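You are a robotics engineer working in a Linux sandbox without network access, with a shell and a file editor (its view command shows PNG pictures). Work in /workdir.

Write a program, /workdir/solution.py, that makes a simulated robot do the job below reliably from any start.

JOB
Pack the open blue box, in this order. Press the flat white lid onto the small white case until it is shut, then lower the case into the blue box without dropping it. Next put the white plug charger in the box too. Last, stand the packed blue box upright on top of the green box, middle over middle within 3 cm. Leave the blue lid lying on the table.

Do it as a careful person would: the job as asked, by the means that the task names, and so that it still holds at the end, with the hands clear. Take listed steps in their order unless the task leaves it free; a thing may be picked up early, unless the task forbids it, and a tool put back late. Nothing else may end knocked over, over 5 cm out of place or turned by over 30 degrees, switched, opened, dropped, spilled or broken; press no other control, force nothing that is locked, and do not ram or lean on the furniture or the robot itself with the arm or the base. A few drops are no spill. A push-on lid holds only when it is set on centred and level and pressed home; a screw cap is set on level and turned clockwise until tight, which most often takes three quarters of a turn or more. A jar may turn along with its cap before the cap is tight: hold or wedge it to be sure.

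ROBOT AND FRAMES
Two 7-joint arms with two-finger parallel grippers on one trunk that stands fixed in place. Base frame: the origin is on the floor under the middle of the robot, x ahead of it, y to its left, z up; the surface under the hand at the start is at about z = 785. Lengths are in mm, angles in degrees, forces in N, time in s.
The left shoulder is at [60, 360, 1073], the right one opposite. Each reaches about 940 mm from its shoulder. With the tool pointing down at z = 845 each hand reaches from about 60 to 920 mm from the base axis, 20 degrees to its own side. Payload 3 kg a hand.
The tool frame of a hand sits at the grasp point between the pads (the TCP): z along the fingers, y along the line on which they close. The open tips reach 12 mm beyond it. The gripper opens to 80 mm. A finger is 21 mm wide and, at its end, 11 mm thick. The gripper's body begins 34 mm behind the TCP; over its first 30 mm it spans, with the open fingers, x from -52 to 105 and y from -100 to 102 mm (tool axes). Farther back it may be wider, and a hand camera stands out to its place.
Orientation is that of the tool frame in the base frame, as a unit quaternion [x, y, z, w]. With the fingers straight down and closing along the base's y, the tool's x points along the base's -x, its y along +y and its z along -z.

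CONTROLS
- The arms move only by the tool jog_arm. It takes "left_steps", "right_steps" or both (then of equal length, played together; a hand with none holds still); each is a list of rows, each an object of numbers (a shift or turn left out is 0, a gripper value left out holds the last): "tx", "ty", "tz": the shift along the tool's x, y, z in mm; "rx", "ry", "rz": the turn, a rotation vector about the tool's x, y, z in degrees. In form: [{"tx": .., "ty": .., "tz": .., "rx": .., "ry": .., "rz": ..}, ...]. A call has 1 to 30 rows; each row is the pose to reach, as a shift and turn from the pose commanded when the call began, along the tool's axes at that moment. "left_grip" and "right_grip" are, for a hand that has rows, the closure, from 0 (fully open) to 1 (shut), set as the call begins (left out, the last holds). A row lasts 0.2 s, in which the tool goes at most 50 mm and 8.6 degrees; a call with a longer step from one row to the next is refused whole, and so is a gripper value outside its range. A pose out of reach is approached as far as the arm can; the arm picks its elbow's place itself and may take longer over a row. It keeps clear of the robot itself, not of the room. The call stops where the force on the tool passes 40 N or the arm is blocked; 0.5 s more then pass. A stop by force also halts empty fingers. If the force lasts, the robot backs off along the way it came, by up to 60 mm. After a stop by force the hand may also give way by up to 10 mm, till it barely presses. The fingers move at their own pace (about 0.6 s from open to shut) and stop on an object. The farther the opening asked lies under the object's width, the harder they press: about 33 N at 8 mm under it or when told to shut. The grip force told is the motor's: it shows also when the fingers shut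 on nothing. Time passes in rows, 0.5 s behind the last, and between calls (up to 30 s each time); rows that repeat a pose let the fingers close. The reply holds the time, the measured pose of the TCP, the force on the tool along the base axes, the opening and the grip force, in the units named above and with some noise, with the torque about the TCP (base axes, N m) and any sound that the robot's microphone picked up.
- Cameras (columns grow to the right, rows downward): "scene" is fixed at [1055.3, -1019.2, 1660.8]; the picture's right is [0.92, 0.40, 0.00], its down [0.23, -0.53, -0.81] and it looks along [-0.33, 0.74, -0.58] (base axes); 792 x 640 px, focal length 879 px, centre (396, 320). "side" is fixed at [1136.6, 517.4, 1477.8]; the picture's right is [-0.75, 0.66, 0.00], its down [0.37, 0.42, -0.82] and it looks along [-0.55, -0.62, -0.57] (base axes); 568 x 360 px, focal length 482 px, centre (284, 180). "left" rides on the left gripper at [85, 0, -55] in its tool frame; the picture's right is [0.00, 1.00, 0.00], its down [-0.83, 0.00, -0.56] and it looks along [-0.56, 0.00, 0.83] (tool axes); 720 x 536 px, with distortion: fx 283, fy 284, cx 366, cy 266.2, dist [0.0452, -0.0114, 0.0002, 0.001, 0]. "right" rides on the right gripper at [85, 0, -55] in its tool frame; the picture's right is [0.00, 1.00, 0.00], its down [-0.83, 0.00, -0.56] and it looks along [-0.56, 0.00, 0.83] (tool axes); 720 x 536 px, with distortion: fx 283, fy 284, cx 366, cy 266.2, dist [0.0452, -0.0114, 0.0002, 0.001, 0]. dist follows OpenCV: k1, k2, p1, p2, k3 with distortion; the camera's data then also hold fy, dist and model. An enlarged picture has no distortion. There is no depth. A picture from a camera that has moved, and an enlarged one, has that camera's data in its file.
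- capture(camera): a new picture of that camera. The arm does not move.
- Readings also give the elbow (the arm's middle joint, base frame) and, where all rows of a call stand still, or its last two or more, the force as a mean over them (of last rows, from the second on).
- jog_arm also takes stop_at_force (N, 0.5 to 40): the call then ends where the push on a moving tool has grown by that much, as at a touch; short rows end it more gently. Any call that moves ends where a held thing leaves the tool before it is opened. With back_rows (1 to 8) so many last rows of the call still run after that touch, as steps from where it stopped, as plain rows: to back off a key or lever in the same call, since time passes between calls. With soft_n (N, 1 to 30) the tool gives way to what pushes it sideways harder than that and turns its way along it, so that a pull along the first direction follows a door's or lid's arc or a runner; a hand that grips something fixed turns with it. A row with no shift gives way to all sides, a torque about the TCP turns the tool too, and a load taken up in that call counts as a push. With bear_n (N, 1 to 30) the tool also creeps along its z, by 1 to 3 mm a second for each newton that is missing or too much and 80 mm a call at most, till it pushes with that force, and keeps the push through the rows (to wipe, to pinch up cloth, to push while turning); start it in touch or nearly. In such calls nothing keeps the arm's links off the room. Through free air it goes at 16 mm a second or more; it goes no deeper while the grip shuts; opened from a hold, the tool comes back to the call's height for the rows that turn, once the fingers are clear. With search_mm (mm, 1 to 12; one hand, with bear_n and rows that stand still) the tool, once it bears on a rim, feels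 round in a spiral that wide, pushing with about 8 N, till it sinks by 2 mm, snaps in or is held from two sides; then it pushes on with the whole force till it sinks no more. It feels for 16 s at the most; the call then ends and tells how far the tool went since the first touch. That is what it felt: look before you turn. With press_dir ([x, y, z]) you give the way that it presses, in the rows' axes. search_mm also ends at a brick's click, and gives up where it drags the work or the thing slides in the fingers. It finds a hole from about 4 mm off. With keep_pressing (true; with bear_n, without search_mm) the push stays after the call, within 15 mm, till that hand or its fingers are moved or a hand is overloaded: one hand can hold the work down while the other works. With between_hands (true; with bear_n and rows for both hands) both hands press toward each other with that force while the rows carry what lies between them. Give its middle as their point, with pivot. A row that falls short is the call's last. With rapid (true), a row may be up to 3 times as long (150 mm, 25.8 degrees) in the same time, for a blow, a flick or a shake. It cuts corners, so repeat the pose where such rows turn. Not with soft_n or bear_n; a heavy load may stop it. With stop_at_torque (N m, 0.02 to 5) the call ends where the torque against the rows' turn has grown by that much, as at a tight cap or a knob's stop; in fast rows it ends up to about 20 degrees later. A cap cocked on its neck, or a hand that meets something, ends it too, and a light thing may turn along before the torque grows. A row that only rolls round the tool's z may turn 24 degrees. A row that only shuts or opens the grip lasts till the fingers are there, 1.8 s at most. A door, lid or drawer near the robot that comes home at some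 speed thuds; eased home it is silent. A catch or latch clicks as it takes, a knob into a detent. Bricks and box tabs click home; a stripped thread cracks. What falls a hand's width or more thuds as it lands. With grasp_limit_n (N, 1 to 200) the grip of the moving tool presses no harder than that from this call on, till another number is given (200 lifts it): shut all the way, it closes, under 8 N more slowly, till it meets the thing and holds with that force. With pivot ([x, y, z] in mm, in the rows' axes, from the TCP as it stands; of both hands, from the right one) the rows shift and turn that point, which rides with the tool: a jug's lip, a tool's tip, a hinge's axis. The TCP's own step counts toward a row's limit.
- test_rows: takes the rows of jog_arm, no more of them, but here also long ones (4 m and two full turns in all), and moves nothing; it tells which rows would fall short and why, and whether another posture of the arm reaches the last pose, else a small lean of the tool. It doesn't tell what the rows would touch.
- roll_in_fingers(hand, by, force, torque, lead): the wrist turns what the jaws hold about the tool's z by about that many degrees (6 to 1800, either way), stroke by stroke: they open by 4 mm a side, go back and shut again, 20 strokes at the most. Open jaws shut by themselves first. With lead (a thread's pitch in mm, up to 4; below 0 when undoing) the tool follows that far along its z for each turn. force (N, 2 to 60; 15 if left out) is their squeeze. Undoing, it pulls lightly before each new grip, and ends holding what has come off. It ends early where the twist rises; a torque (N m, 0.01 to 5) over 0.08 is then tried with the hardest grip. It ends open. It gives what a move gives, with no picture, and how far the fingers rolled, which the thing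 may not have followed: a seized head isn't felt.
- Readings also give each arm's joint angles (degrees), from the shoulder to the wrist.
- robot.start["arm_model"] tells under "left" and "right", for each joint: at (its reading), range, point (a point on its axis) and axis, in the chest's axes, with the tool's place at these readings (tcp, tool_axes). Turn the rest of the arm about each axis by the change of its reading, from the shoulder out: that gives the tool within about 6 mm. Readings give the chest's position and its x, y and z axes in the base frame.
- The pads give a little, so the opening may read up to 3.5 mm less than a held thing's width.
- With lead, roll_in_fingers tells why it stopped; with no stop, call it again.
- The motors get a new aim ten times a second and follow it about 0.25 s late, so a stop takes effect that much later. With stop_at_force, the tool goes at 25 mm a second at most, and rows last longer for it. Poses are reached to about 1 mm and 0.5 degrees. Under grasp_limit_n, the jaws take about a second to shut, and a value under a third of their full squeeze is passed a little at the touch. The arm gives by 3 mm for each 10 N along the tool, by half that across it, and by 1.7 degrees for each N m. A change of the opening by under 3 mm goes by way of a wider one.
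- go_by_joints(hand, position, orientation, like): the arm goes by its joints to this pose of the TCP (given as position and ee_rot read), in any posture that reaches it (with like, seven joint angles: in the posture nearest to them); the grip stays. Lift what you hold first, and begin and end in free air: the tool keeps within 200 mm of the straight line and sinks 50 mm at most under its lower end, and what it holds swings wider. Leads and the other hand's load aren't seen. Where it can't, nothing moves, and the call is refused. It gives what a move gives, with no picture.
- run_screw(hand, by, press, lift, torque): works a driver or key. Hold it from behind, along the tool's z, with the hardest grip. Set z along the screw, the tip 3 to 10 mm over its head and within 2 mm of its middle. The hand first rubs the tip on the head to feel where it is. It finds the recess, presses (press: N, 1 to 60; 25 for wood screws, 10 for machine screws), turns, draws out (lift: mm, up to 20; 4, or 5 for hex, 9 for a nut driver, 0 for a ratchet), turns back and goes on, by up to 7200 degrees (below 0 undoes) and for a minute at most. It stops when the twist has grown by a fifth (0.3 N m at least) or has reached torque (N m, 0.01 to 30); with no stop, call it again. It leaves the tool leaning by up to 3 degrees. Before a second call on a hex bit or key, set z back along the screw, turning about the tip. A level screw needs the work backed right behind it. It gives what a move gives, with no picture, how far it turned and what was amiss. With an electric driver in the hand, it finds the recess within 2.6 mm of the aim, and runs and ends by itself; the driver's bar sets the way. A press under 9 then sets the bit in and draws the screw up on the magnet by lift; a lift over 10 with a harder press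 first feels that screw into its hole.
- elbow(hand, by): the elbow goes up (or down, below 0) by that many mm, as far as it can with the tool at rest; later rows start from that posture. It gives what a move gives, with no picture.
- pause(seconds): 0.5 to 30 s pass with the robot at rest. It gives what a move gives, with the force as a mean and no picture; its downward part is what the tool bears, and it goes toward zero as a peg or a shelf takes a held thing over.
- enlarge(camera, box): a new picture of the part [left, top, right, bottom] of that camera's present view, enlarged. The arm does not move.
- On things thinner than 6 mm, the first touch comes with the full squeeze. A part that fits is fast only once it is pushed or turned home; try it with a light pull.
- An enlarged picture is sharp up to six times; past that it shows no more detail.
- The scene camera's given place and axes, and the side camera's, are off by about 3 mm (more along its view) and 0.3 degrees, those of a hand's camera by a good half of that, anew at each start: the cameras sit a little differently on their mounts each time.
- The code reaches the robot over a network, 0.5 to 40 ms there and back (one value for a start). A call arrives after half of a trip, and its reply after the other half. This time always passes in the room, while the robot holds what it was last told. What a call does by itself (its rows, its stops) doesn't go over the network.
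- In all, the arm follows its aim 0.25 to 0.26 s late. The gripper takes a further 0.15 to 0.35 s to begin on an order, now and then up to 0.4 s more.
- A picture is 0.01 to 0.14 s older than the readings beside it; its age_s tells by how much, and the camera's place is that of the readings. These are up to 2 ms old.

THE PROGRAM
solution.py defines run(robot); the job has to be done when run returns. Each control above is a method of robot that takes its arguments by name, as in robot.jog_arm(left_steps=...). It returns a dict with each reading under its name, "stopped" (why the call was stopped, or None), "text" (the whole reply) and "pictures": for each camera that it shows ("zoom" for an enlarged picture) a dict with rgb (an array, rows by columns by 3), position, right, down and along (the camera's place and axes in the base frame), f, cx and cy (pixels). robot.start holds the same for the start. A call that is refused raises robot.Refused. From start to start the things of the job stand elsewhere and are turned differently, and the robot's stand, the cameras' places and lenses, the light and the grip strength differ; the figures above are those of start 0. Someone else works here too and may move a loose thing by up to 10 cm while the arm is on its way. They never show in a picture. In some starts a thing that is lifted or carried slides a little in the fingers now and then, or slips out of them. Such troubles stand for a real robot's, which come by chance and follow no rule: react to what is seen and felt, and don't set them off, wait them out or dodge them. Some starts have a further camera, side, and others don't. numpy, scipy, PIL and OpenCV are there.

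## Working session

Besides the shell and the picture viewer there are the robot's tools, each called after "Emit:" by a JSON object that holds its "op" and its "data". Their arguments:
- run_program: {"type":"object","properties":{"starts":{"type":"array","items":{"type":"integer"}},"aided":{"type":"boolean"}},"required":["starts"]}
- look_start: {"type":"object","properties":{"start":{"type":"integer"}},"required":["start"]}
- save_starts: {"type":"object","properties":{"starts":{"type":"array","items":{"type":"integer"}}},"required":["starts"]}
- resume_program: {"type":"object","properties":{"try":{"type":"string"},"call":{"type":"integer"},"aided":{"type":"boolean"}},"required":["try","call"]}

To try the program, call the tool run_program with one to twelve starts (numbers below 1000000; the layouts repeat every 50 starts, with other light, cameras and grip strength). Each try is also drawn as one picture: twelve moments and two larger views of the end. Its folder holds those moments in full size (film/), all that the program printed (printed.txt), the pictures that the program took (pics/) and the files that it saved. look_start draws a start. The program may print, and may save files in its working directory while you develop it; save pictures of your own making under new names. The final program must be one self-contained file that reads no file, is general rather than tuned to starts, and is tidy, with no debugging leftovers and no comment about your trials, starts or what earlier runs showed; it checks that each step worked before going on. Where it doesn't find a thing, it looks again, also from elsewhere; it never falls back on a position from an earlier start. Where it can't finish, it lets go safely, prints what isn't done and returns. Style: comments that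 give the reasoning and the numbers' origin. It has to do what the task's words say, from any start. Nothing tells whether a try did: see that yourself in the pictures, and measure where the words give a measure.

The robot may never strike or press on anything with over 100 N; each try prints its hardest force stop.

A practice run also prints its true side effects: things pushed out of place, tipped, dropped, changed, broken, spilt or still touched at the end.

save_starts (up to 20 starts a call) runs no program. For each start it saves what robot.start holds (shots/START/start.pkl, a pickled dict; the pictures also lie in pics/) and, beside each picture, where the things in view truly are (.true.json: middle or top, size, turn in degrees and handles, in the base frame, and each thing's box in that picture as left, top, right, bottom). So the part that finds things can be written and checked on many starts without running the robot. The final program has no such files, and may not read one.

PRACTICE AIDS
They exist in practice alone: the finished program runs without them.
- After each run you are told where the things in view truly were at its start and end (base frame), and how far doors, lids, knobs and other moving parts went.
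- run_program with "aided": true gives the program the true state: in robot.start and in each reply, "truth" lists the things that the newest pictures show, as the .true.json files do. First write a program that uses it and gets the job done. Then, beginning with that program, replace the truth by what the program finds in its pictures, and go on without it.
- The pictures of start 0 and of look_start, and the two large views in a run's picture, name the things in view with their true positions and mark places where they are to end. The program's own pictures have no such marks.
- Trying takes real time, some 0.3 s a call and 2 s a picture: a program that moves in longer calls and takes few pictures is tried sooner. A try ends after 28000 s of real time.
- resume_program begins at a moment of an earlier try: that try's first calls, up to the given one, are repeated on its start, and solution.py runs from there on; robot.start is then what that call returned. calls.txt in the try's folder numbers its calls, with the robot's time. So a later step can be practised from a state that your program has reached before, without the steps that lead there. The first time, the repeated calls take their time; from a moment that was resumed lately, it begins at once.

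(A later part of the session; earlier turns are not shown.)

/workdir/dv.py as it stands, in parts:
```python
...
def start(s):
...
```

View /tmp/a.png

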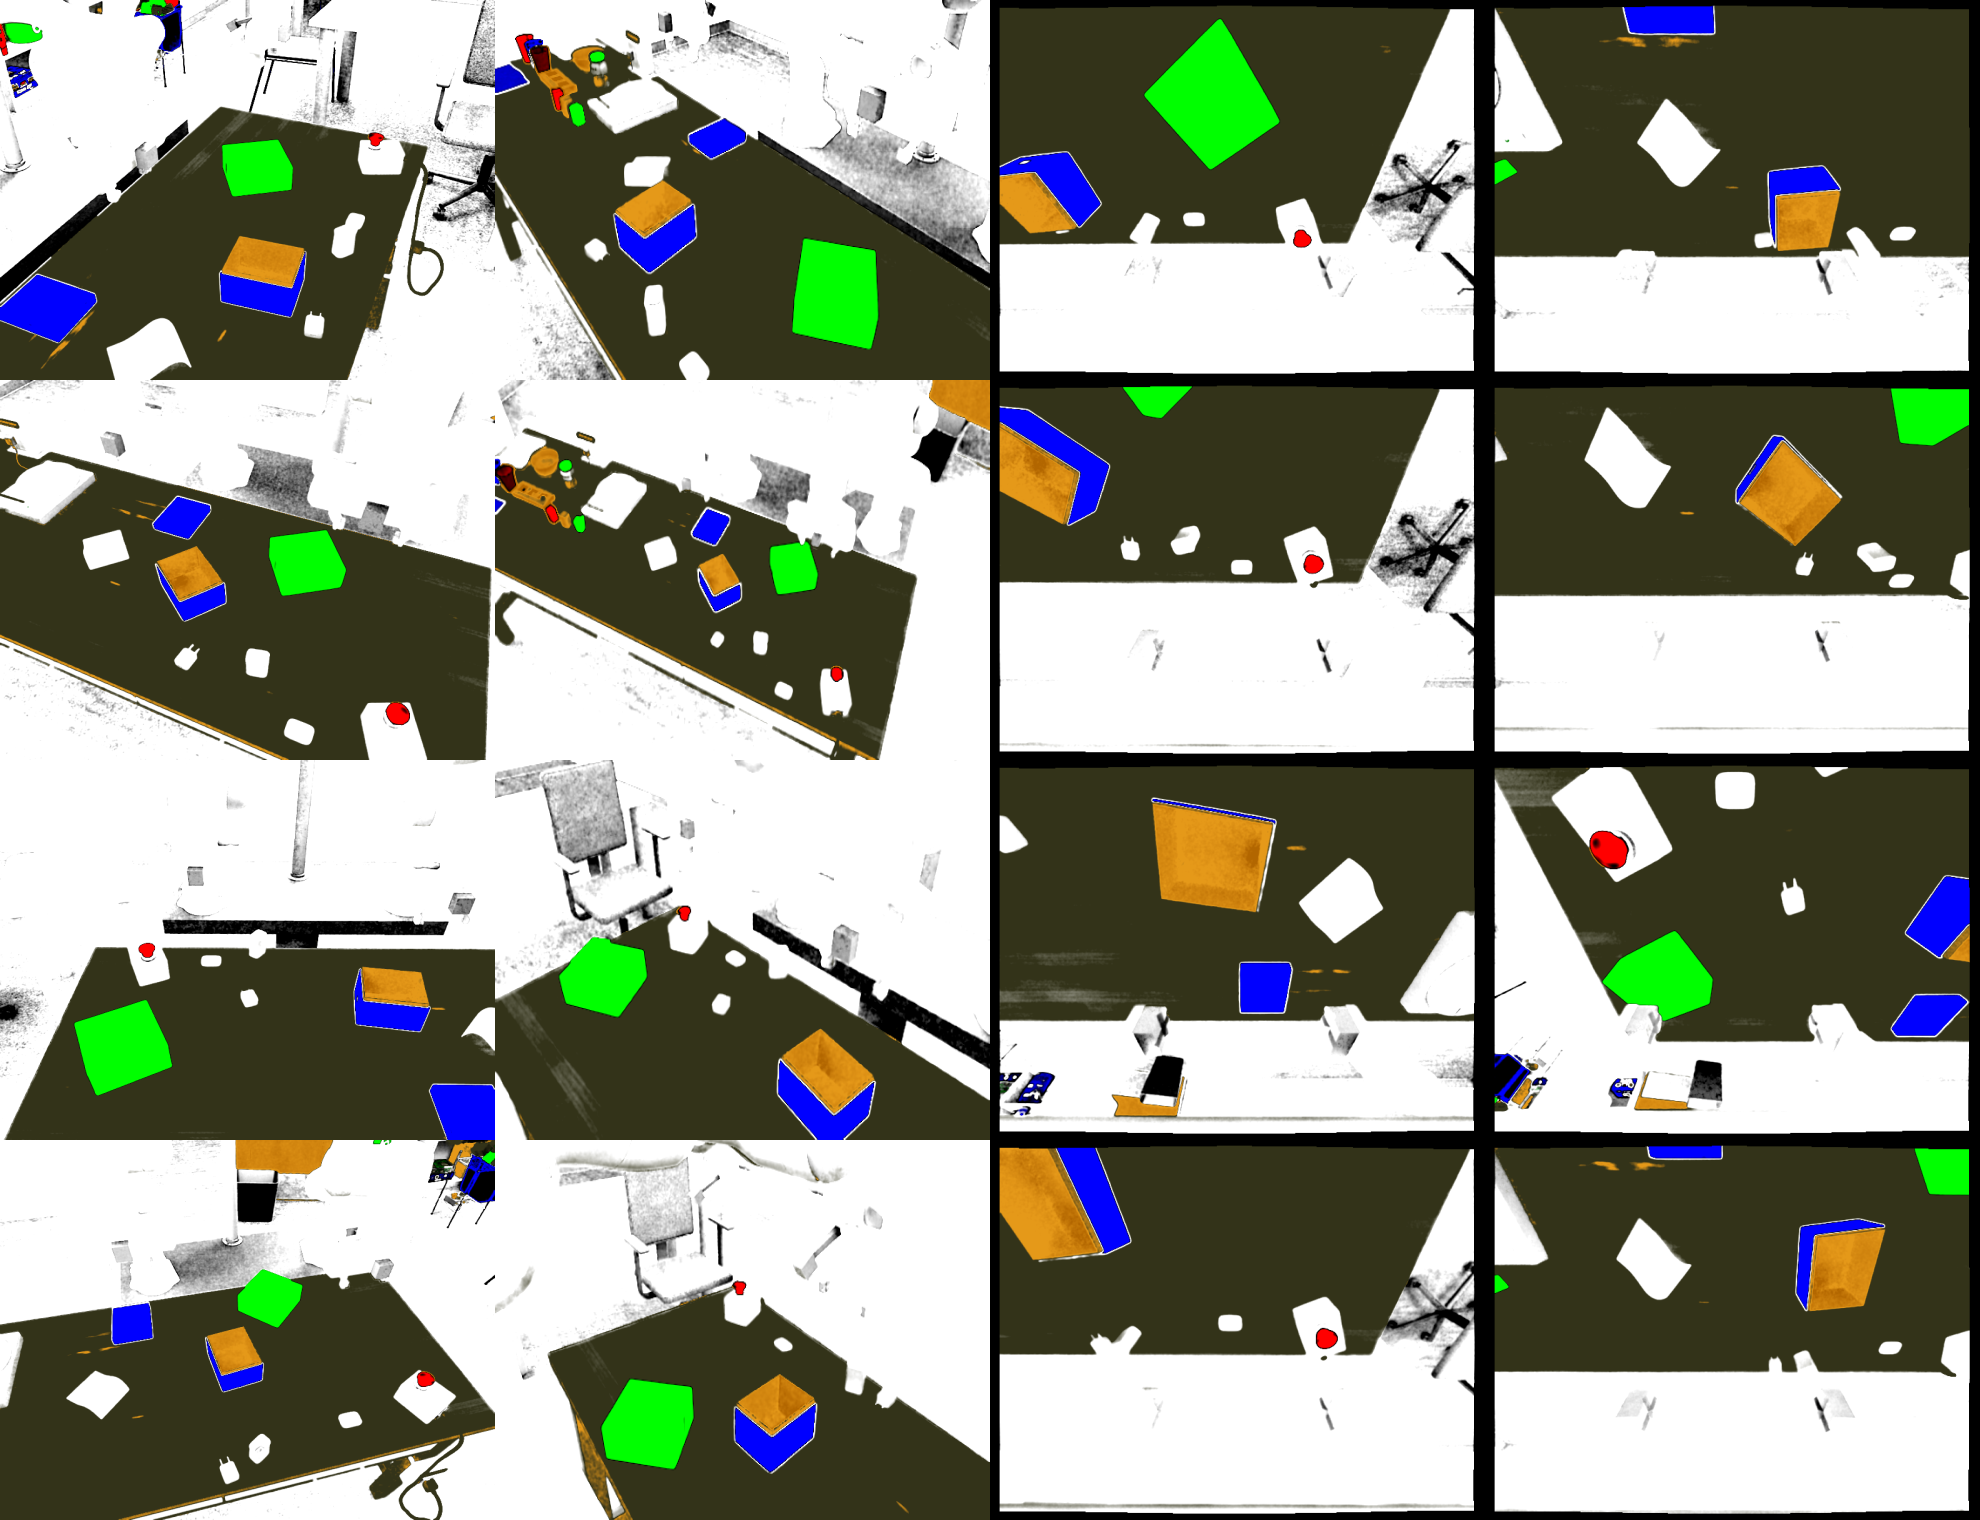

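```bash
cd /workdir; ls; ls runs; cat src/a_geom.py; cat src/c_view.py
```

```text
dv.py
e.py
info.py
info2.py
mm.py
mont.py
pics
pp.sh
runs
shots
solution.py
src
start0
t_detect.py
xlib.py
003_start12
004_start12
005_start12
006_start12
007_start12
008_start12
009_start12
010_start12
011_start5
011_start7
"""Pack the blue box: shut the case, put it and the charger in, stand the box on the green one.

Things are found by fitting their known shapes to the colours in the pictures: roughly from all
cameras, then exactly from the hand that is about to work on them.  Every move is chosen from a
list of grasps and set-down poses that is checked for reach and for room round the hand.
Lengths are in mm, angles in degrees, forces in N.  A pose is a 4 x 4 matrix in the base frame.
"""
import itertools
from collections import namedtuple

import cv2
import numpy as np
from scipy.ndimage import gaussian_filter1d, map_coordinates
from scipy.spatial.transform import Rotation

TABLE = 785.0                                  # height of the table top (task sheet)
HANDS = ("left", "right")


# ---------------------------------------------------------------------------- poses

def frame(position=(0, 0, 0), yaw=0.0, pitch=0.0, roll=0.0):
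    """The pose at a position, turned about z, then about the new y, then about the new x."""
    (ca, cb, cc), (sa, sb, sc) = (f(np.radians([yaw, pitch, roll])) for f in (np.cos, np.sin))
    return np.array([[ca * cb, ca * sb * sc - sa * cc, ca * sb * cc + sa * sc, position[0]],
                     [sa * cb, sa * sb * sc + ca * cc, sa * sb * cc - ca * sc, position[1]],
                     [-sb, cb * sc, cb * cc, position[2]],
                     [0, 0, 0, 1.0]])


DOWN = np.diag([-1.0, 1.0, -1.0, 1.0])         # fingers down, closing along y; its own inverse


def inv(pose):
    return np.linalg.inv(pose)


def apply(pose, points):
    return np.asarray(points, float) @ pose[:3, :3].T + pose[:3, 3]


def moved(pose, x=0.0, y=0.0, z=0.0, yaw=0.0):
    """The pose shifted along the base axes and turned about the upright through its origin."""
    new = frame(yaw=yaw) @ pose
    new[:3, 3] = pose[:3, 3] + (x, y, z)
    return new


def wrap(angle, period=360.0):
    return (angle + period / 2) % period - period / 2


def heading(vector):
    return np.degrees(np.arctan2(vector[1], vector[0]))


def apart(a, b):
    """Level distance between two poses."""
    return np.linalg.norm(a[:2, 3] - b[:2, 3])


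# ---------------------------------------------------------------------------- the things

def ring(length, width, radius, z, steps=5):
    """The corners of a level rounded rectangle, in order."""
    arc = np.linspace(0, np.pi / 2, steps if radius else 1)
    return np.array([(sx * (length / 2 - radius) + radius * np.cos(a + k * np.pi / 2),
                      sy * (width / 2 - radius) + radius * np.sin(a + k * np.pi / 2), z)
                     for k, (sx, sy) in enumerate(((1, 1), (-1, 1), (-1, -1), (1, -1)))
                     for a in arc])


def stack(*rings):
    return np.vstack([ring(*r) for r in rings])


# Shapes as measured in close pictures: origin in the middle of the foot, x along the length.
LID = stack((58, 41, 10, 0), (58, 41, 10, 7.5), (55, 38, 8.5, 9.5))
CASE_BODY = stack((46, 32, 7, 0), (46, 32, 7, 64))
CASE_RIM = stack((48, 34, 8, 65), (48, 34, 8, 71))
CASE_MOUTH = ring(44, 30, 6, 71)
LID_SEAT = 66.5                                # foot of the lid over the foot of the shut case
LIFTED_LID = LID + (0, 0, LID_SEAT)
CHARGER = stack((38, 30, 1, 0), (44, 36, 4, 3), (44, 36, 4, 21), (38, 30, 1, 24))
PINS = stack((18, 23, 0, 10), (18, 23, 0, 14)) + (31, 0, 0)
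BOX_FOOT, BOX_SHOULDER = ring(152, 122, 0, 0), ring(152, 122, 0, 87)     # the blue outside
BOX_RIM = ring(145, 115, 0, 97)                # the brown liner stands out above it
BOX_FLOOR, BOX_WALL = 4.0, 6.0

# colour: what it looks like; outline: its convex hull in pictures; size: for room and grasps
Kind = namedtuple("Kind", "colour outline size")
KINDS = {
    "lid": Kind("white", LID, (58, 41, 9.5)),
    "case": Kind("white", np.vstack([CASE_BODY, CASE_RIM]), (48, 34, 71)),
    "shut case": Kind("white", np.vstack([CASE_BODY, LIFTED_LID]), (58, 41, 76)),
    "charger": Kind("white", CHARGER, (44, 36, 24)),
    "box": Kind("blue", np.vstack([BOX_FOOT, BOX_SHOULDER, BOX_RIM]), (152, 122, 97)),
    "box lid": Kind("blue", stack((152, 122, 0, 0), (152, 122, 0, 26)), (152, 122, 26)),
    "green box": Kind("green", stack((163, 163, 0, 0), (163, 163, 0, 79)), (165, 165, 79)),
    "button": Kind("red", stack((36, 36, 18, 92), (36, 36, 18, 99), (20, 20, 10, 105)),
                   (40, 40, 105)),
}


# ---------------------------------------------------------------------------- pictures

def ramp(value, low, high):
    return np.clip((value - low) / (high - low), 0, 1)


def hull(points):
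    return points[cv2.convexHull(points.astype(np.float32), returnPoints=False)[:, 0]]


class View:
    """A picture without distortion, with each pixel's colour told against the table's wood.

    Light and colour cast multiply all colours alike, so they drop out of the ratios to the wood.
    """

    def __init__(self, picture, wood=None, hiders=()):
        self.eye = np.asarray(picture["position"], float)
        self.axes = np.array([picture["right"], picture["down"], picture["along"]], float)
        self.f, self.centre = picture["f"], np.array([picture["cx"], picture["cy"]], float)
        rgb = np.ascontiguousarray(picture["rgb"])
        self.size = np.array(rgb.shape[1::-1])
        self.open = np.ones(rgb.shape[:2], np.uint8)      # 0 where the robot is in the way
        if picture.get("dist") is not None:
            ideal = np.array([[self.f, 0, self.centre[0]], [0, self.f, self.centre[1]], [0, 0, 1]])
            lens = ideal.copy()
            lens[1, 1] = picture.get("fy", self.f)
            rgb, self.open = (cv2.undistort(a, lens, np.asarray(picture["dist"], float), None, ideal)
                              for a in (rgb, self.open))
        for points in hiders:
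            self.fill(self.open, points, 0)
        self.log = np.log(cv2.GaussianBlur(rgb.astype(np.float32), (0, 0), 0.7) + 6)
        red, green, blue = cv2.split(self.log)
        tones = np.dstack([red - green, blue - (red + green) / 2, green])
        self.wood = self.wood_tone(tones, wood)
        self.redder, self.bluer, self.lighter = cv2.split(np.float32(tones - self.wood))
        self.maps, self.sums = {}, {}

    def wood_tone(self, tones, known):
        """The wood's colour: most of the work area, or what is close to the known wood."""
        if known is None:
            area = np.zeros_like(self.open)
            self.fill(area, [(x, y, TABLE) for x in range(320, 901, 20)
                             for y in range(-400, 401, 20)], 1)
            return np.median(tones[(area & self.open) > 0], axis=0)
        like = (np.abs(tones - known) < (0.06, 0.09, 0.7)).all(axis=2) & (self.open > 0)
        return np.median(tones[like], axis=0) if like.mean() > 0.1 else known

    def depth(self, points):
        return (np.asarray(points, float) - self.eye) @ self.axes[2]

    def project(self, points):
        local = (np.asarray(points, float) - self.eye) @ self.axes.T
        return self.centre + self.f * local[..., :2] / np.maximum(local[..., 2:], 1.0)

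    def on_level(self, pixel, z):
        """Where the ray through a pixel meets the level z; None if it points upward."""
        ray = np.append((np.asarray(pixel) - self.centre) / self.f, 1) @ self.axes
        return self.eye + ray * (z - self.eye[2]) / ray[2] if ray[2] < -0.05 else None

    def fill(self, image, points, value):
        """Paints the convex hull of those points that lie in front of the camera."""
        points = np.asarray(points, float)
        points = points[self.depth(points) > 8]
        if len(points) > 2:
            corners = np.clip(hull(self.project(points)), -8000, 8000)
            cv2.fillConvexPoly(image, np.int32(np.round(corners * 8)), value, shift=3)

    def share(self, colour):
        """How surely (0 to 1) each pixel has this colour.

        Against the wood, in logarithms of the ratios: white is 0.15 to 0.4 bluer and blue
        0.8 to 1; green is 0.6 less red, the card inside the box 0.13 redder, the button 1.3.
        The wood's own grain stays within 0.07.  Each ramp lies about halfway.
        """
        if colour not in self.maps:
            a, b, light = self.redder, self.bluer, self.lighter
            self.maps[colour] = self.open * {
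                "white": lambda: (ramp(b, 0.06, 0.18) * ramp(b, 0.62, 0.5) * ramp(abs(a), 0.3, 0.2)
                                  * ramp(light - 4 * np.maximum(b - 0.3, 0), -1.9, -1.3)),
                "blue": lambda: ramp(b, 0.5, 0.7) * ramp(abs(a), 0.45, 0.3),
                "green": lambda: ramp(a, -0.2, -0.4) * ramp(b, 0.45, 0.3),
                "brown": lambda: ramp(a - 0.05 * light, 0.07, 0.13) * ramp(a, 0.45, 0.3)
                                 * ramp(b, 0.1, 0.02),
                "red": lambda: ramp(a, 0.5, 0.8),
                "wood": lambda: ramp(b, 0.18, 0.06) * ramp(abs(a), 0.2, 0.12),
            }[colour]().astype(np.float32)
        return self.maps[colour]

    def support(self, colour, corners):
        """Pixels of that colour in a convex polygon, less those that speak against it.

        Bare wood speaks fully against it, another thing only a little: it may stand in front.
        """
        if colour not in self.sums:
            share = self.share(colour)
            against = (self.open - share) * (0.3 + 0.7 * self.share("wood"))
            self.sums[colour] = np.pad(np.cumsum(share - against, axis=1), ((0, 0), (1, 0)))
        top, bottom = max(corners[:, 1].min(), 0), min(corners[:, 1].max(), self.size[1] - 1)
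        if bottom <= top:
            return 0.0
        rows = top + (np.arange(60) + 0.5) * (bottom - top) / 60
        side = np.roll(corners, -1, axis=0) - corners
        part = (rows[:, None] - corners[:, 1]) / (side[:, 1] + 1e-9)
        columns, cut = corners[:, 0] + part * side[:, 0], (part >= 0) & (part <= 1)
        ends = [np.where(cut, columns, 1e6).min(axis=1), np.where(cut, columns, -1e6).max(axis=1)]
        left, right = map_coordinates(self.sums[colour], [[rows, rows], np.add(ends, 0.5)],
                                      order=1, mode="nearest")
        return float((right - left).sum()) * (bottom - top) / 60

    def blobs(self, colour):
        """The middle (pixel) and the pixel count of each patch of a colour."""
        _, _, stats, middles = cv2.connectedComponentsWithStats(np.uint8(self.share(colour) > 0.5))
        return list(zip(middles[1:], stats[1:, cv2.CC_STAT_AREA]))


# ---------------------------------------------------------------------------- fitting shapes

def patches(kind, pose, view):
    """What the camera should see of a thing: (colour, points of a convex patch, weight)."""
    if kind != "box":
        return [(KINDS[kind].colour, apply(pose, KINDS[kind].outline), 1.0)]
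    foot, shoulder = apply(pose, BOX_FOOT), apply(pose, BOX_SHOULDER)
    found = [("brown", apply(pose, BOX_RIM), 0.5)]
    for i in range(4):
        middle = (foot[i] + foot[i - 1]) / 2
        if (view.eye - middle) @ (middle - pose[:3, 3]) > 0:          # this wall faces the camera
            found.append(("blue", np.array([foot[i], foot[i - 1], shoulder[i - 1], shoulder[i]]), 1))
    return found


def evidence(kind, pose, views):
    """How much (mm^2) of the thing's colours this pose accounts for."""
    return sum(weight * view.support(colour, hull(view.project(points)))
               for view in views for colour, points, weight in patches(kind, pose, view))


def climb(score, start, steps, halvings):
    """Pattern search for the greatest score."""
    best, steps = np.array(start, float), np.array(steps, float)
    top = score(best)
    for _ in range(halvings + 1):
        for _ in range(12):
            before = top
            for step in np.diag(steps):
                for sign in (1, -1):
                    value = score(best + sign * step)
                    if value > top:
                        top, best = value, best + sign * step
                        break
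            if top == before:
                break
        steps /= 2
    return best, top


def fit(kind, guess, views, step, any_yaw=False):
    """Slides and turns a thing on its support till it covers its colours best."""
    turn = np.degrees(step / (KINDS[kind].size[0] / 2))

    def score(v):
        return evidence(kind, moved(guess, v[0], v[1], 0, v[2]), views)

    yaws = np.arange(0, 180, 30) if any_yaw else [0]
    rough = max((climb(score, (0, 0, yaw), (step, step, min(turn, 15)), 1) for yaw in yaws),
                key=lambda result: result[1])[0]
    (x, y, yaw), _ = climb(score, rough, np.array([step, step, min(turn, 15)]) / 4, 3)
    return moved(guess, x, y, 0, yaw)


def match(kind, pose, view):
    """Overlap (0 to 1) of the thing with its colours near by, and the share of it in view."""
    parts = patches(kind, pose, view)
    if view.depth(pose[:3, 3]) < 20:
        return 0.0, 0.0
    whole = sum(cv2.contourArea(np.float32(hull(view.project(p)))) * w for _, p, w in parts)
    reach = int(np.clip(0.12 * np.sqrt(whole), 3, 30))
    hits = union = shown = 0.0
    for colour in {part[0] for part in parts}:
        mask = np.zeros_like(view.open)
        for _, points, weight in (part for part in parts if part[0] == colour):
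            view.fill(mask, points, 1)
        near = cv2.dilate(mask, np.ones((2 * reach + 1,) * 2, np.uint8)) > 0
        inside, share = (mask & view.open) > 0, view.share(colour)
        hits += weight * share[inside].sum()
        shown += weight * inside.sum()
        union += weight * (inside.sum() + share[near & ~inside].sum())
    return hits / max(union, 1), min(shown / max(whole, 1), 1.0)
```

```bash
cd /workdir; cat dv.py; cat xlib.py; cat t_detect.py; cat mm.py; cat pp.sh; cat e.py
```

```text
import json,cv2,numpy as np,sys
def load(f):
    c=json.load(open(f+'.json')); c={k:(np.array(v) if isinstance(v,list) else v) for k,v in c.items()}; c['rgb']=cv2.imread(f+'.png')[...,::-1].copy(); return c
def proj(c,P):
    d=np.asarray(P,float)-c['position']; z=d@c['along']; x=d@c['right']/z; y=d@c['down']/z
    if 'dist' in c:
        k1,k2,p1,p2,k3=c['dist']; r=x*x+y*y; g=1+r*(k1+r*(k2+r*k3)); x,y=x*g+2*p1*x*y+p2*(r+2*x*x),y*g+p1*(r+2*y*y)+2*p2*x*y
    return np.stack([c['cx']+c['f']*x,c['cy']+c.get('fy',c['f'])*y],-1)
def rect(x,y,z,a,b,yaw):
    t=np.radians(yaw); u=np.array([np.cos(t),np.sin(t),0]); v=np.array([-u[1],u[0],0])
    return np.array([[x,y,z]+i*a/2*u+j*b/2*v for i,j in((1,1),(1,-1),(-1,-1),(-1,1))])
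import pickle,glob
def start(s):
    st=pickle.load(open(f'/workdir/shots/{s}/start.pkl','rb')); th={}
    for f in glob.glob(f'/workdir/shots/{s}/pics/*.true.json'):
        for t in json.load(open(f))['things']:
            n=t['name']
            if n=='box': n='blue' if t['size'][0]<130 else 'green'
            th[n]=t
    return st,th
import numpy as np, cv2, time
from scipy.spatial.transform import Rotation as Rot
np.set_printoptions(precision=2,suppress=True,linewidth=160)
def pose(r,h): return np.array(r[h+'_position']), Rot.from_quat(r[h+'_ee_rot']).as_matrix()
def down(yaw,pitch=0,roll=0): return Rot.from_euler('z',yaw,degrees=True).as_matrix()@np.diag([-1.,1,-1])@Rot.from_euler('YX',[pitch,roll],degrees=True).as_matrix()
def proj(c,p):
    d=np.array(p)-c['position']; z=d@c['along']; return c['cx']+c['f']*(d@c['right'])/z, c['cy']+c['f']*(d@c['down'])/z
class X:
    def __init__(s,robot): s.robot=robot; s.watch=(); s.r=robot.start
    def show(s,h,tag=''):
        r=s.r; p,R=pose(r,h)
        extra=[l[:200] for l in r["text"].split("\n") if not l.startswith(("left_","right_","chest","time","left joints","right joints"))]
        print(tag,'t',r['time'],h,p,'yaw %.1f'%np.degrees(np.arctan2(-R[0,1],R[1,1])),'z',R[:,2].round(3),'F',r[h+'_contact_force'],'T',r[h+'_torque'],'open',r[h+'_opening'],r[h+'_gripper_force'],'q',r[h+'_joint angles'],extra, [(t["name"][-5:],t["centre"],t["yaw"],t["tilt"],t["foot_top_z"]) for t in r.get("truth",[]) if t["name"] in s.watch])
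    def rows(s,h,p,R,v=40,w_=8,hold=0):
        p0,R0=pose(s.r,h); d=R0.T@(np.array(p)-p0); w=Rot.from_matrix(R0.T@R).as_rotvec(degrees=True)
        n=min(30-hold,int(max(np.linalg.norm(d)/v,np.linalg.norm(w)/w_))+1)
        rows=[dict(zip('tx ty tz rx ry rz'.split(),map(float,np.r_[d,w]*(i+1)/n))) for i in range(n)]
        return rows+rows[-1:]*hold
    def go(s,h,p,R,v=40,hold=0,**k):
        s.r=s.robot.jog_arm(**{h+'_steps':s.rows(h,p,R,v,hold=hold)},**k); s.show(h,'go '+str(np.array(p))); return s.r
    def grip(s,h,g,n=5,**k):
        s.r=s.robot.jog_arm(**{h+'_steps':[{}]*n,h+'_grip':g},**k); s.show(h,'grip'); return s.r
    def zoom(s,cam,p,w):
        c=s.robot.capture(camera=cam)['pictures'][cam]; H,W=c['rgb'].shape[:2]
        u,v=proj(c,p); u=np.clip(u,w,W-w); v=np.clip(v,w,H-w)
        return s.robot.enlarge(camera=cam,box=[int(u-w),int(v-w),int(u+w),int(v+w)])['pictures']['zoom']
    def fine(s,h,p,R,tol=0.35):
        for i in range(5):
            s.r=s.robot.jog_arm(**{h+'_steps':s.rows(h,p,R,hold=1)})
            q,Q=pose(s.r,h); e=np.linalg.norm(q-p); print('   fine',q-p)
            if e<tol: break
    def truth(s,n):
        return [t for t in s.r['truth'] if t['name']==n][0]
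import sys,time
exec(open('src/a_geom.py').read()+open('src/c_view.py').read())
from dv import start
np.set_printoptions(precision=2,suppress=True,linewidth=170)
ims=[]
for s in map(int,sys.argv[1:]):
    st,th=start(s)
    for n in ('scene','side','left','right'):
        v=View(st['pictures'][n])
        im=np.dstack([v.share('blue')+v.share('white')+0.1*v.share('wood'),v.share('green')+v.share('white')+.4*v.share('brown')+0.2*v.share('wood'),v.share('red')+v.share('white')+.7*v.share('brown')+0.2*v.share('wood')])
        ims.append(cv2.resize(np.uint8(np.clip(im,0,1)*255),(495,380),interpolation=cv2.INTER_AREA))
cv2.imwrite('/tmp/a.png',np.vstack([np.hstack(ims[i:i+4]) for i in range(0,len(ims),4)]))
"""mm.py out cols w files..."""
import sys,cv2,numpy as np,os
out,cols,w=sys.argv[1],int(sys.argv[2]),int(sys.argv[3]); fs=sys.argv[4:]
h=w*3//4; rows=(len(fs)+cols-1)//cols
M=np.zeros((rows*h,cols*w,3),np.uint8)
for i,f in enumerate(fs):
    im=cv2.imread(f); s=min(w/im.shape[1],h/im.shape[0]); t=cv2.resize(im,None,fx=s,fy=s,interpolation=cv2.INTER_AREA)[:h,:w].copy()
    cv2.putText(t,os.path.basename(f)[:-4],(3,16),0,0.55,(0,255,255),2)
    M[i//cols*h:i//cols*h+t.shape[0],i%cols*w:i%cols*w+t.shape[1]]=t
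cv2.imwrite(out,M)
#!/bin/bash
sed 's/ q \[[^]]*\]//; s/; the commanded pose now lies[^"]*//; s/: the force on the tool changed by as much as was asked//' "$1"/printed.txt | cut -c1-${2:-420}
def run(robot):
    x=X(robot); go=x.go; x.watch=('plug charger',)
    go('left',[400,500,1100],down(0))
    h='right'
    b=np.array([663,-355,0.]); a=np.radians(33); L=np.array([np.cos(a),np.sin(a),0])
    c=np.array([864,-159,0.]); u=np.array([np.cos(np.radians(-64)),np.sin(np.radians(-64)),0])
    return_=0
    t=x.truth('plug charger'); c=np.array(t['centre']); c[2]=0; yaw=t['yaw']; u=np.array([np.cos(np.radians(yaw)),np.sin(np.radians(yaw)),0]); c=c-9*u
    yaw=(yaw+90)%180-90
    t=[t for t in x.r['truth'] if t['name']=='box' and t['size'][0]<130][0]; b=np.array(t['centre']); b[2]=0; by=(t['yaw']+90)%180-90
    x.grip(h,0.3)
    go(h,c+[0,0,930],down(yaw),hold=1); x.zoom(h,c+[0,0,797],100)
    go(h,c+[0,0,811],down(yaw),v=10,stop_at_force=3)
    x.grip(h,1,grasp_limit_n=30); x.zoom(h,c+[0,0,797],150)
    go(h,c+[0,0,930],down(yaw),hold=1)
    z=860 if abs(c[1]+91)<15 else 920
    go(h,b+[0,0,930],down(by),hold=1); go(h,b+[0,0,z],down(by),v=10,hold=1)
    x.grip(h,0.4); x.zoom('scene',b+[0,0,850],90)
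    go(h,b+[0,0,950],down(by),hold=1);x.zoom(h,b+[0,0,820],150)
```

View /workdir/start0/pics/000_scene.png

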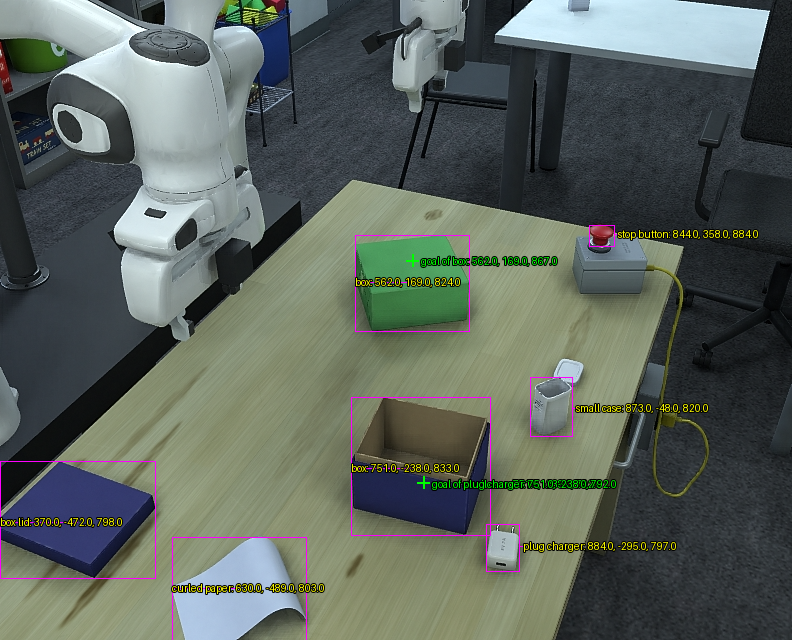

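```bash
cd /workdir; for r in runs/*; do echo $r $(ls $r/pics/*.png 2>/dev/null| xargs -n1 basename 2>/dev/null | tr '\n' ' '); done; cat shots/0/pics/000_scene.true.json | head -c 2500; python3 -c "
from dv import *
st,th=start(0); print(st.keys()); print(st['arm_model'])"
```

```text
runs/003_start12 000_left.png 000_right.png 000_scene.png 000_side.png 001_scene.png 002_zoom.png 003_scene.png 004_zoom.png 005_scene.png 006_zoom.png 007_side.png 008_zoom.png 009_side.png 010_zoom.png 011_side.png 012_zoom.png 014_left.png 015_zoom.png 017_left.png 018_zoom.png 022_left.png 023_zoom.png 025_left.png 026_zoom.png 029_scene.png
runs/004_start12 000_left.png 000_right.png 000_scene.png 000_side.png 009_left.png 010_zoom.png 013_left.png 014_zoom.png 016_scene.png 017_zoom.png 018_side.png 019_zoom.png 021_scene.png 022_zoom.png 023_scene.png 024_zoom.png 027_scene.png 028_zoom.png 029_side.png 030_zoom.png 032_left.png 033_zoom.png 035_left.png 036_zoom.png 037_scene.png 038_zoom.png 040_scene.png 041_zoom.png 043_scene.png 044_zoom.png 046_scene.png 047_zoom.png 049_scene.png 050_zoom.png 052_scene.png 053_zoom.png 055_scene.png 056_zoom.png 059_left.png 060_zoom.png 061_scene.png 062_zoom.png
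runs/005_start12 065_scene.png 071_scene.png 072_zoom.png 091_scene.png 092_zoom.png 099_scene.png 100_zoom.png
runs/006_start12 035_zoom.png 040_side.png
runs/007_start12 039_side.png 048_side.png 054_side.png 066_side.png 075_side.png 079_side.png 089_side.png 098_side.png 105_side.png 111_side.png 122_side.png
runs/008_start12 116_right.png 117_zoom.png 120_right.png 121_zoom.png 122_scene.png 123_zoom.png 126_scene.png 127_zoom.png 133_right.png 134_zoom.png 140_right.png 141_zoom.png 147_scene.png 148_zoom.png 150_right.png 151_zoom.png 153_right.png 154_zoom.png 156_right.png 157_zoom.png 163_right.png 164_zoom.png 166_scene.png 167_zoom.png 172_scene.png 173_zoom.png 174_right.png 175_zoom.png 179_scene.png 180_zoom.png 181_right.png 182_zoom.png
runs/009_start12 000_left.png 000_right.png 000_scene.png 000_side.png 030_right.png 031_zoom.png 037_scene.png 038_zoom.png 040_right.png 041_zoom.png
runs/010_start12 000_left.png 000_right.png 000_scene.png 000_side.png
runs/011_start5 000_left.png 000_right.png 000_scene.png 000_side.png 005_right.png 006_zoom.png 010_right.png 011_zoom.png 017_scene.png 018_zoom.png 020_right.png 021_zoom.png
runs/011_start7 000_left.png 000_right.png 000_scene.png 000_side.png 005_right.png 006_zoom.png 010_right.png 011_zoom.png 017_scene.png 018_zoom.png 020_right.png 021_zoom.png
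{"time_s": 0.0, "things": [{"name": "small case", "centre": [873.0, -48.0, 820.0], "size": [48.0, 34.0, 71.0], "yaw": -126.0, "tilt": 0, "foot_top_z": [785.0, 856.0], "box": [530, 377, 572, 436]}, {"name": "box", "centre": [751.0, -238.0, 833.0], "size": [122.0, 152.0, 97.0], "yaw": 97.0, "tilt": 0, "foot_top_z": [785.0, 882.0], "box": [351, 397, 490, 535]}, {"name": "plug charger", "centre": [884.0, -295.0, 797.0], "size": [62.0, 36.0, 24.0], "yaw": 103.0, "tilt": 0, "foot_top_z": [785.0, 809.0], "box": [486, 524, 519, 571]}, {"name": "box", "centre": [562.0, 169.0, 824.0], "size": [165.0, 160.0, 79.0], "yaw": -145.0, "tilt": 0, "foot_top_z": [785.0, 864.0], "box": [355, 235, 469, 331]}, {"name": "curled paper", "centre": [630.0, -489.0, 803.0], "corners": [[538.0, -506.0, 785.0], [618.0, -581.0, 785.0], [710.0, -483.0, 785.0], [630.0, -409.0, 785.0]], "top_z": 825.0, "box": [172, 537, 306, 640]}, {"name": "box lid", "centre": [370.0, -472.0, 798.0], "size": [122.0, 152.0, 26.0], "yaw": 90.0, "tilt": 0, "foot_top_z": [785.0, 811.0], "box": [0, 461, 155, 578]}, {"name": "stop button", "centre": [844.0, 358.0, 884.0], "handles": [[844.0, 358.0, 890.0]], "moves": "slides", "axis": [0.0, 0.0, -1.0], "now": 0.0, "shut_open": [0.0, 6.0], "box": [589, 225, 614, 246]}]}dict_keys(['stopped', 'text', 'time', 'left_position', 'left_ee_rot', 'left_contact_force', 'left_torque', 'left_opening', 'left_gripper_force', 'left_joint angles', 'left_elbow', 'right_position', 'right_ee_rot', 'right_contact_force', 'right_torque', 'right_opening', 'right_gripper_force', 'right_joint angles', 'right_elbow', 'chest position', 'chest axes', 'pictures', 'arm_model'])
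{'left': {'at': [9.76, -5.6, 5.94, 113.38, 0.61, 72.19, 15.51], 'range': [[-164.0, 164.0], [-99.0, 99.0], [-164.0, 164.0], [6.0, 174.0], [-164.0, 164.0], [-33.0, 179.0], [-209.0, 119.0]], 'point': [[60.0, 360.0, 0.0], [60.0, 360.0, 0.0], [29.6, 365.2, 314.5], [108.7, 343.0, 322.5], [485.1, 237.8, 283.6], [485.1, 237.8, 283.6], [569.9, 214.3, 176.6]], 'axis': [[0.0, 0.0, -1.0], [0.1696, 0.9855, 0.0], [0.0961, -0.0165, -0.9952], [0.2701, 0.9628, 0.0101], [-0.9175, 0.2542, 0.3059], [0.267, 0.9637, 0.0], [0.0, 0.0, 1.0]], 'slides': [False, False, False, False, False, False, False], 'tcp': [569.9, 214.2, 76.6], 'tool_axes': [[-1.0, -0.0004, 0.0], [-0.0004, 1.0, 0.0], [0.0, 0.0, -1.0]]}, 'right': {'at': [-1.7, -11.32, -0.12, 124.4, -0.03, 66.92, -1.83], 'range': [[-164.0, 164.0], [-99.0, 99.0], [-164.0, 164.0], [6.0, 174.0], [-164.0, 164.0], [-33.0, 179.0], [-209.0, 119.0]], 'point': [[60.0, -360.0, 0.0], [60.0, -360.0, 0.0], [-2.0, -358.2, 309.9], [78.8, -360.7, 326.0], [464.3, -372.9, 251.4], [464.3, -372.9, 251.4], [552.2, -375.7, 144.4]], 'axis': [[0.0, 0.0, 1.0], [0.0296, 0.9996, 0.0], [-0.1962, 0.0058, 0.9805], [0.0317, 0.9995, 0.0004], [0.9195, -0.029, -0.392], [0.0315, 0.9995, -0.0001], [0.0, -0.0001, -1.0]], 'slides': [False, False, False, False, False, False, False], 'tcp': [552.2, -375.7, 44.4], 'tool_axes': [[-1.0, -0.0004, 0.0], [-0.0004, 1.0, -0.0001], [0.0, -0.0001, -1.0]]}}
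```

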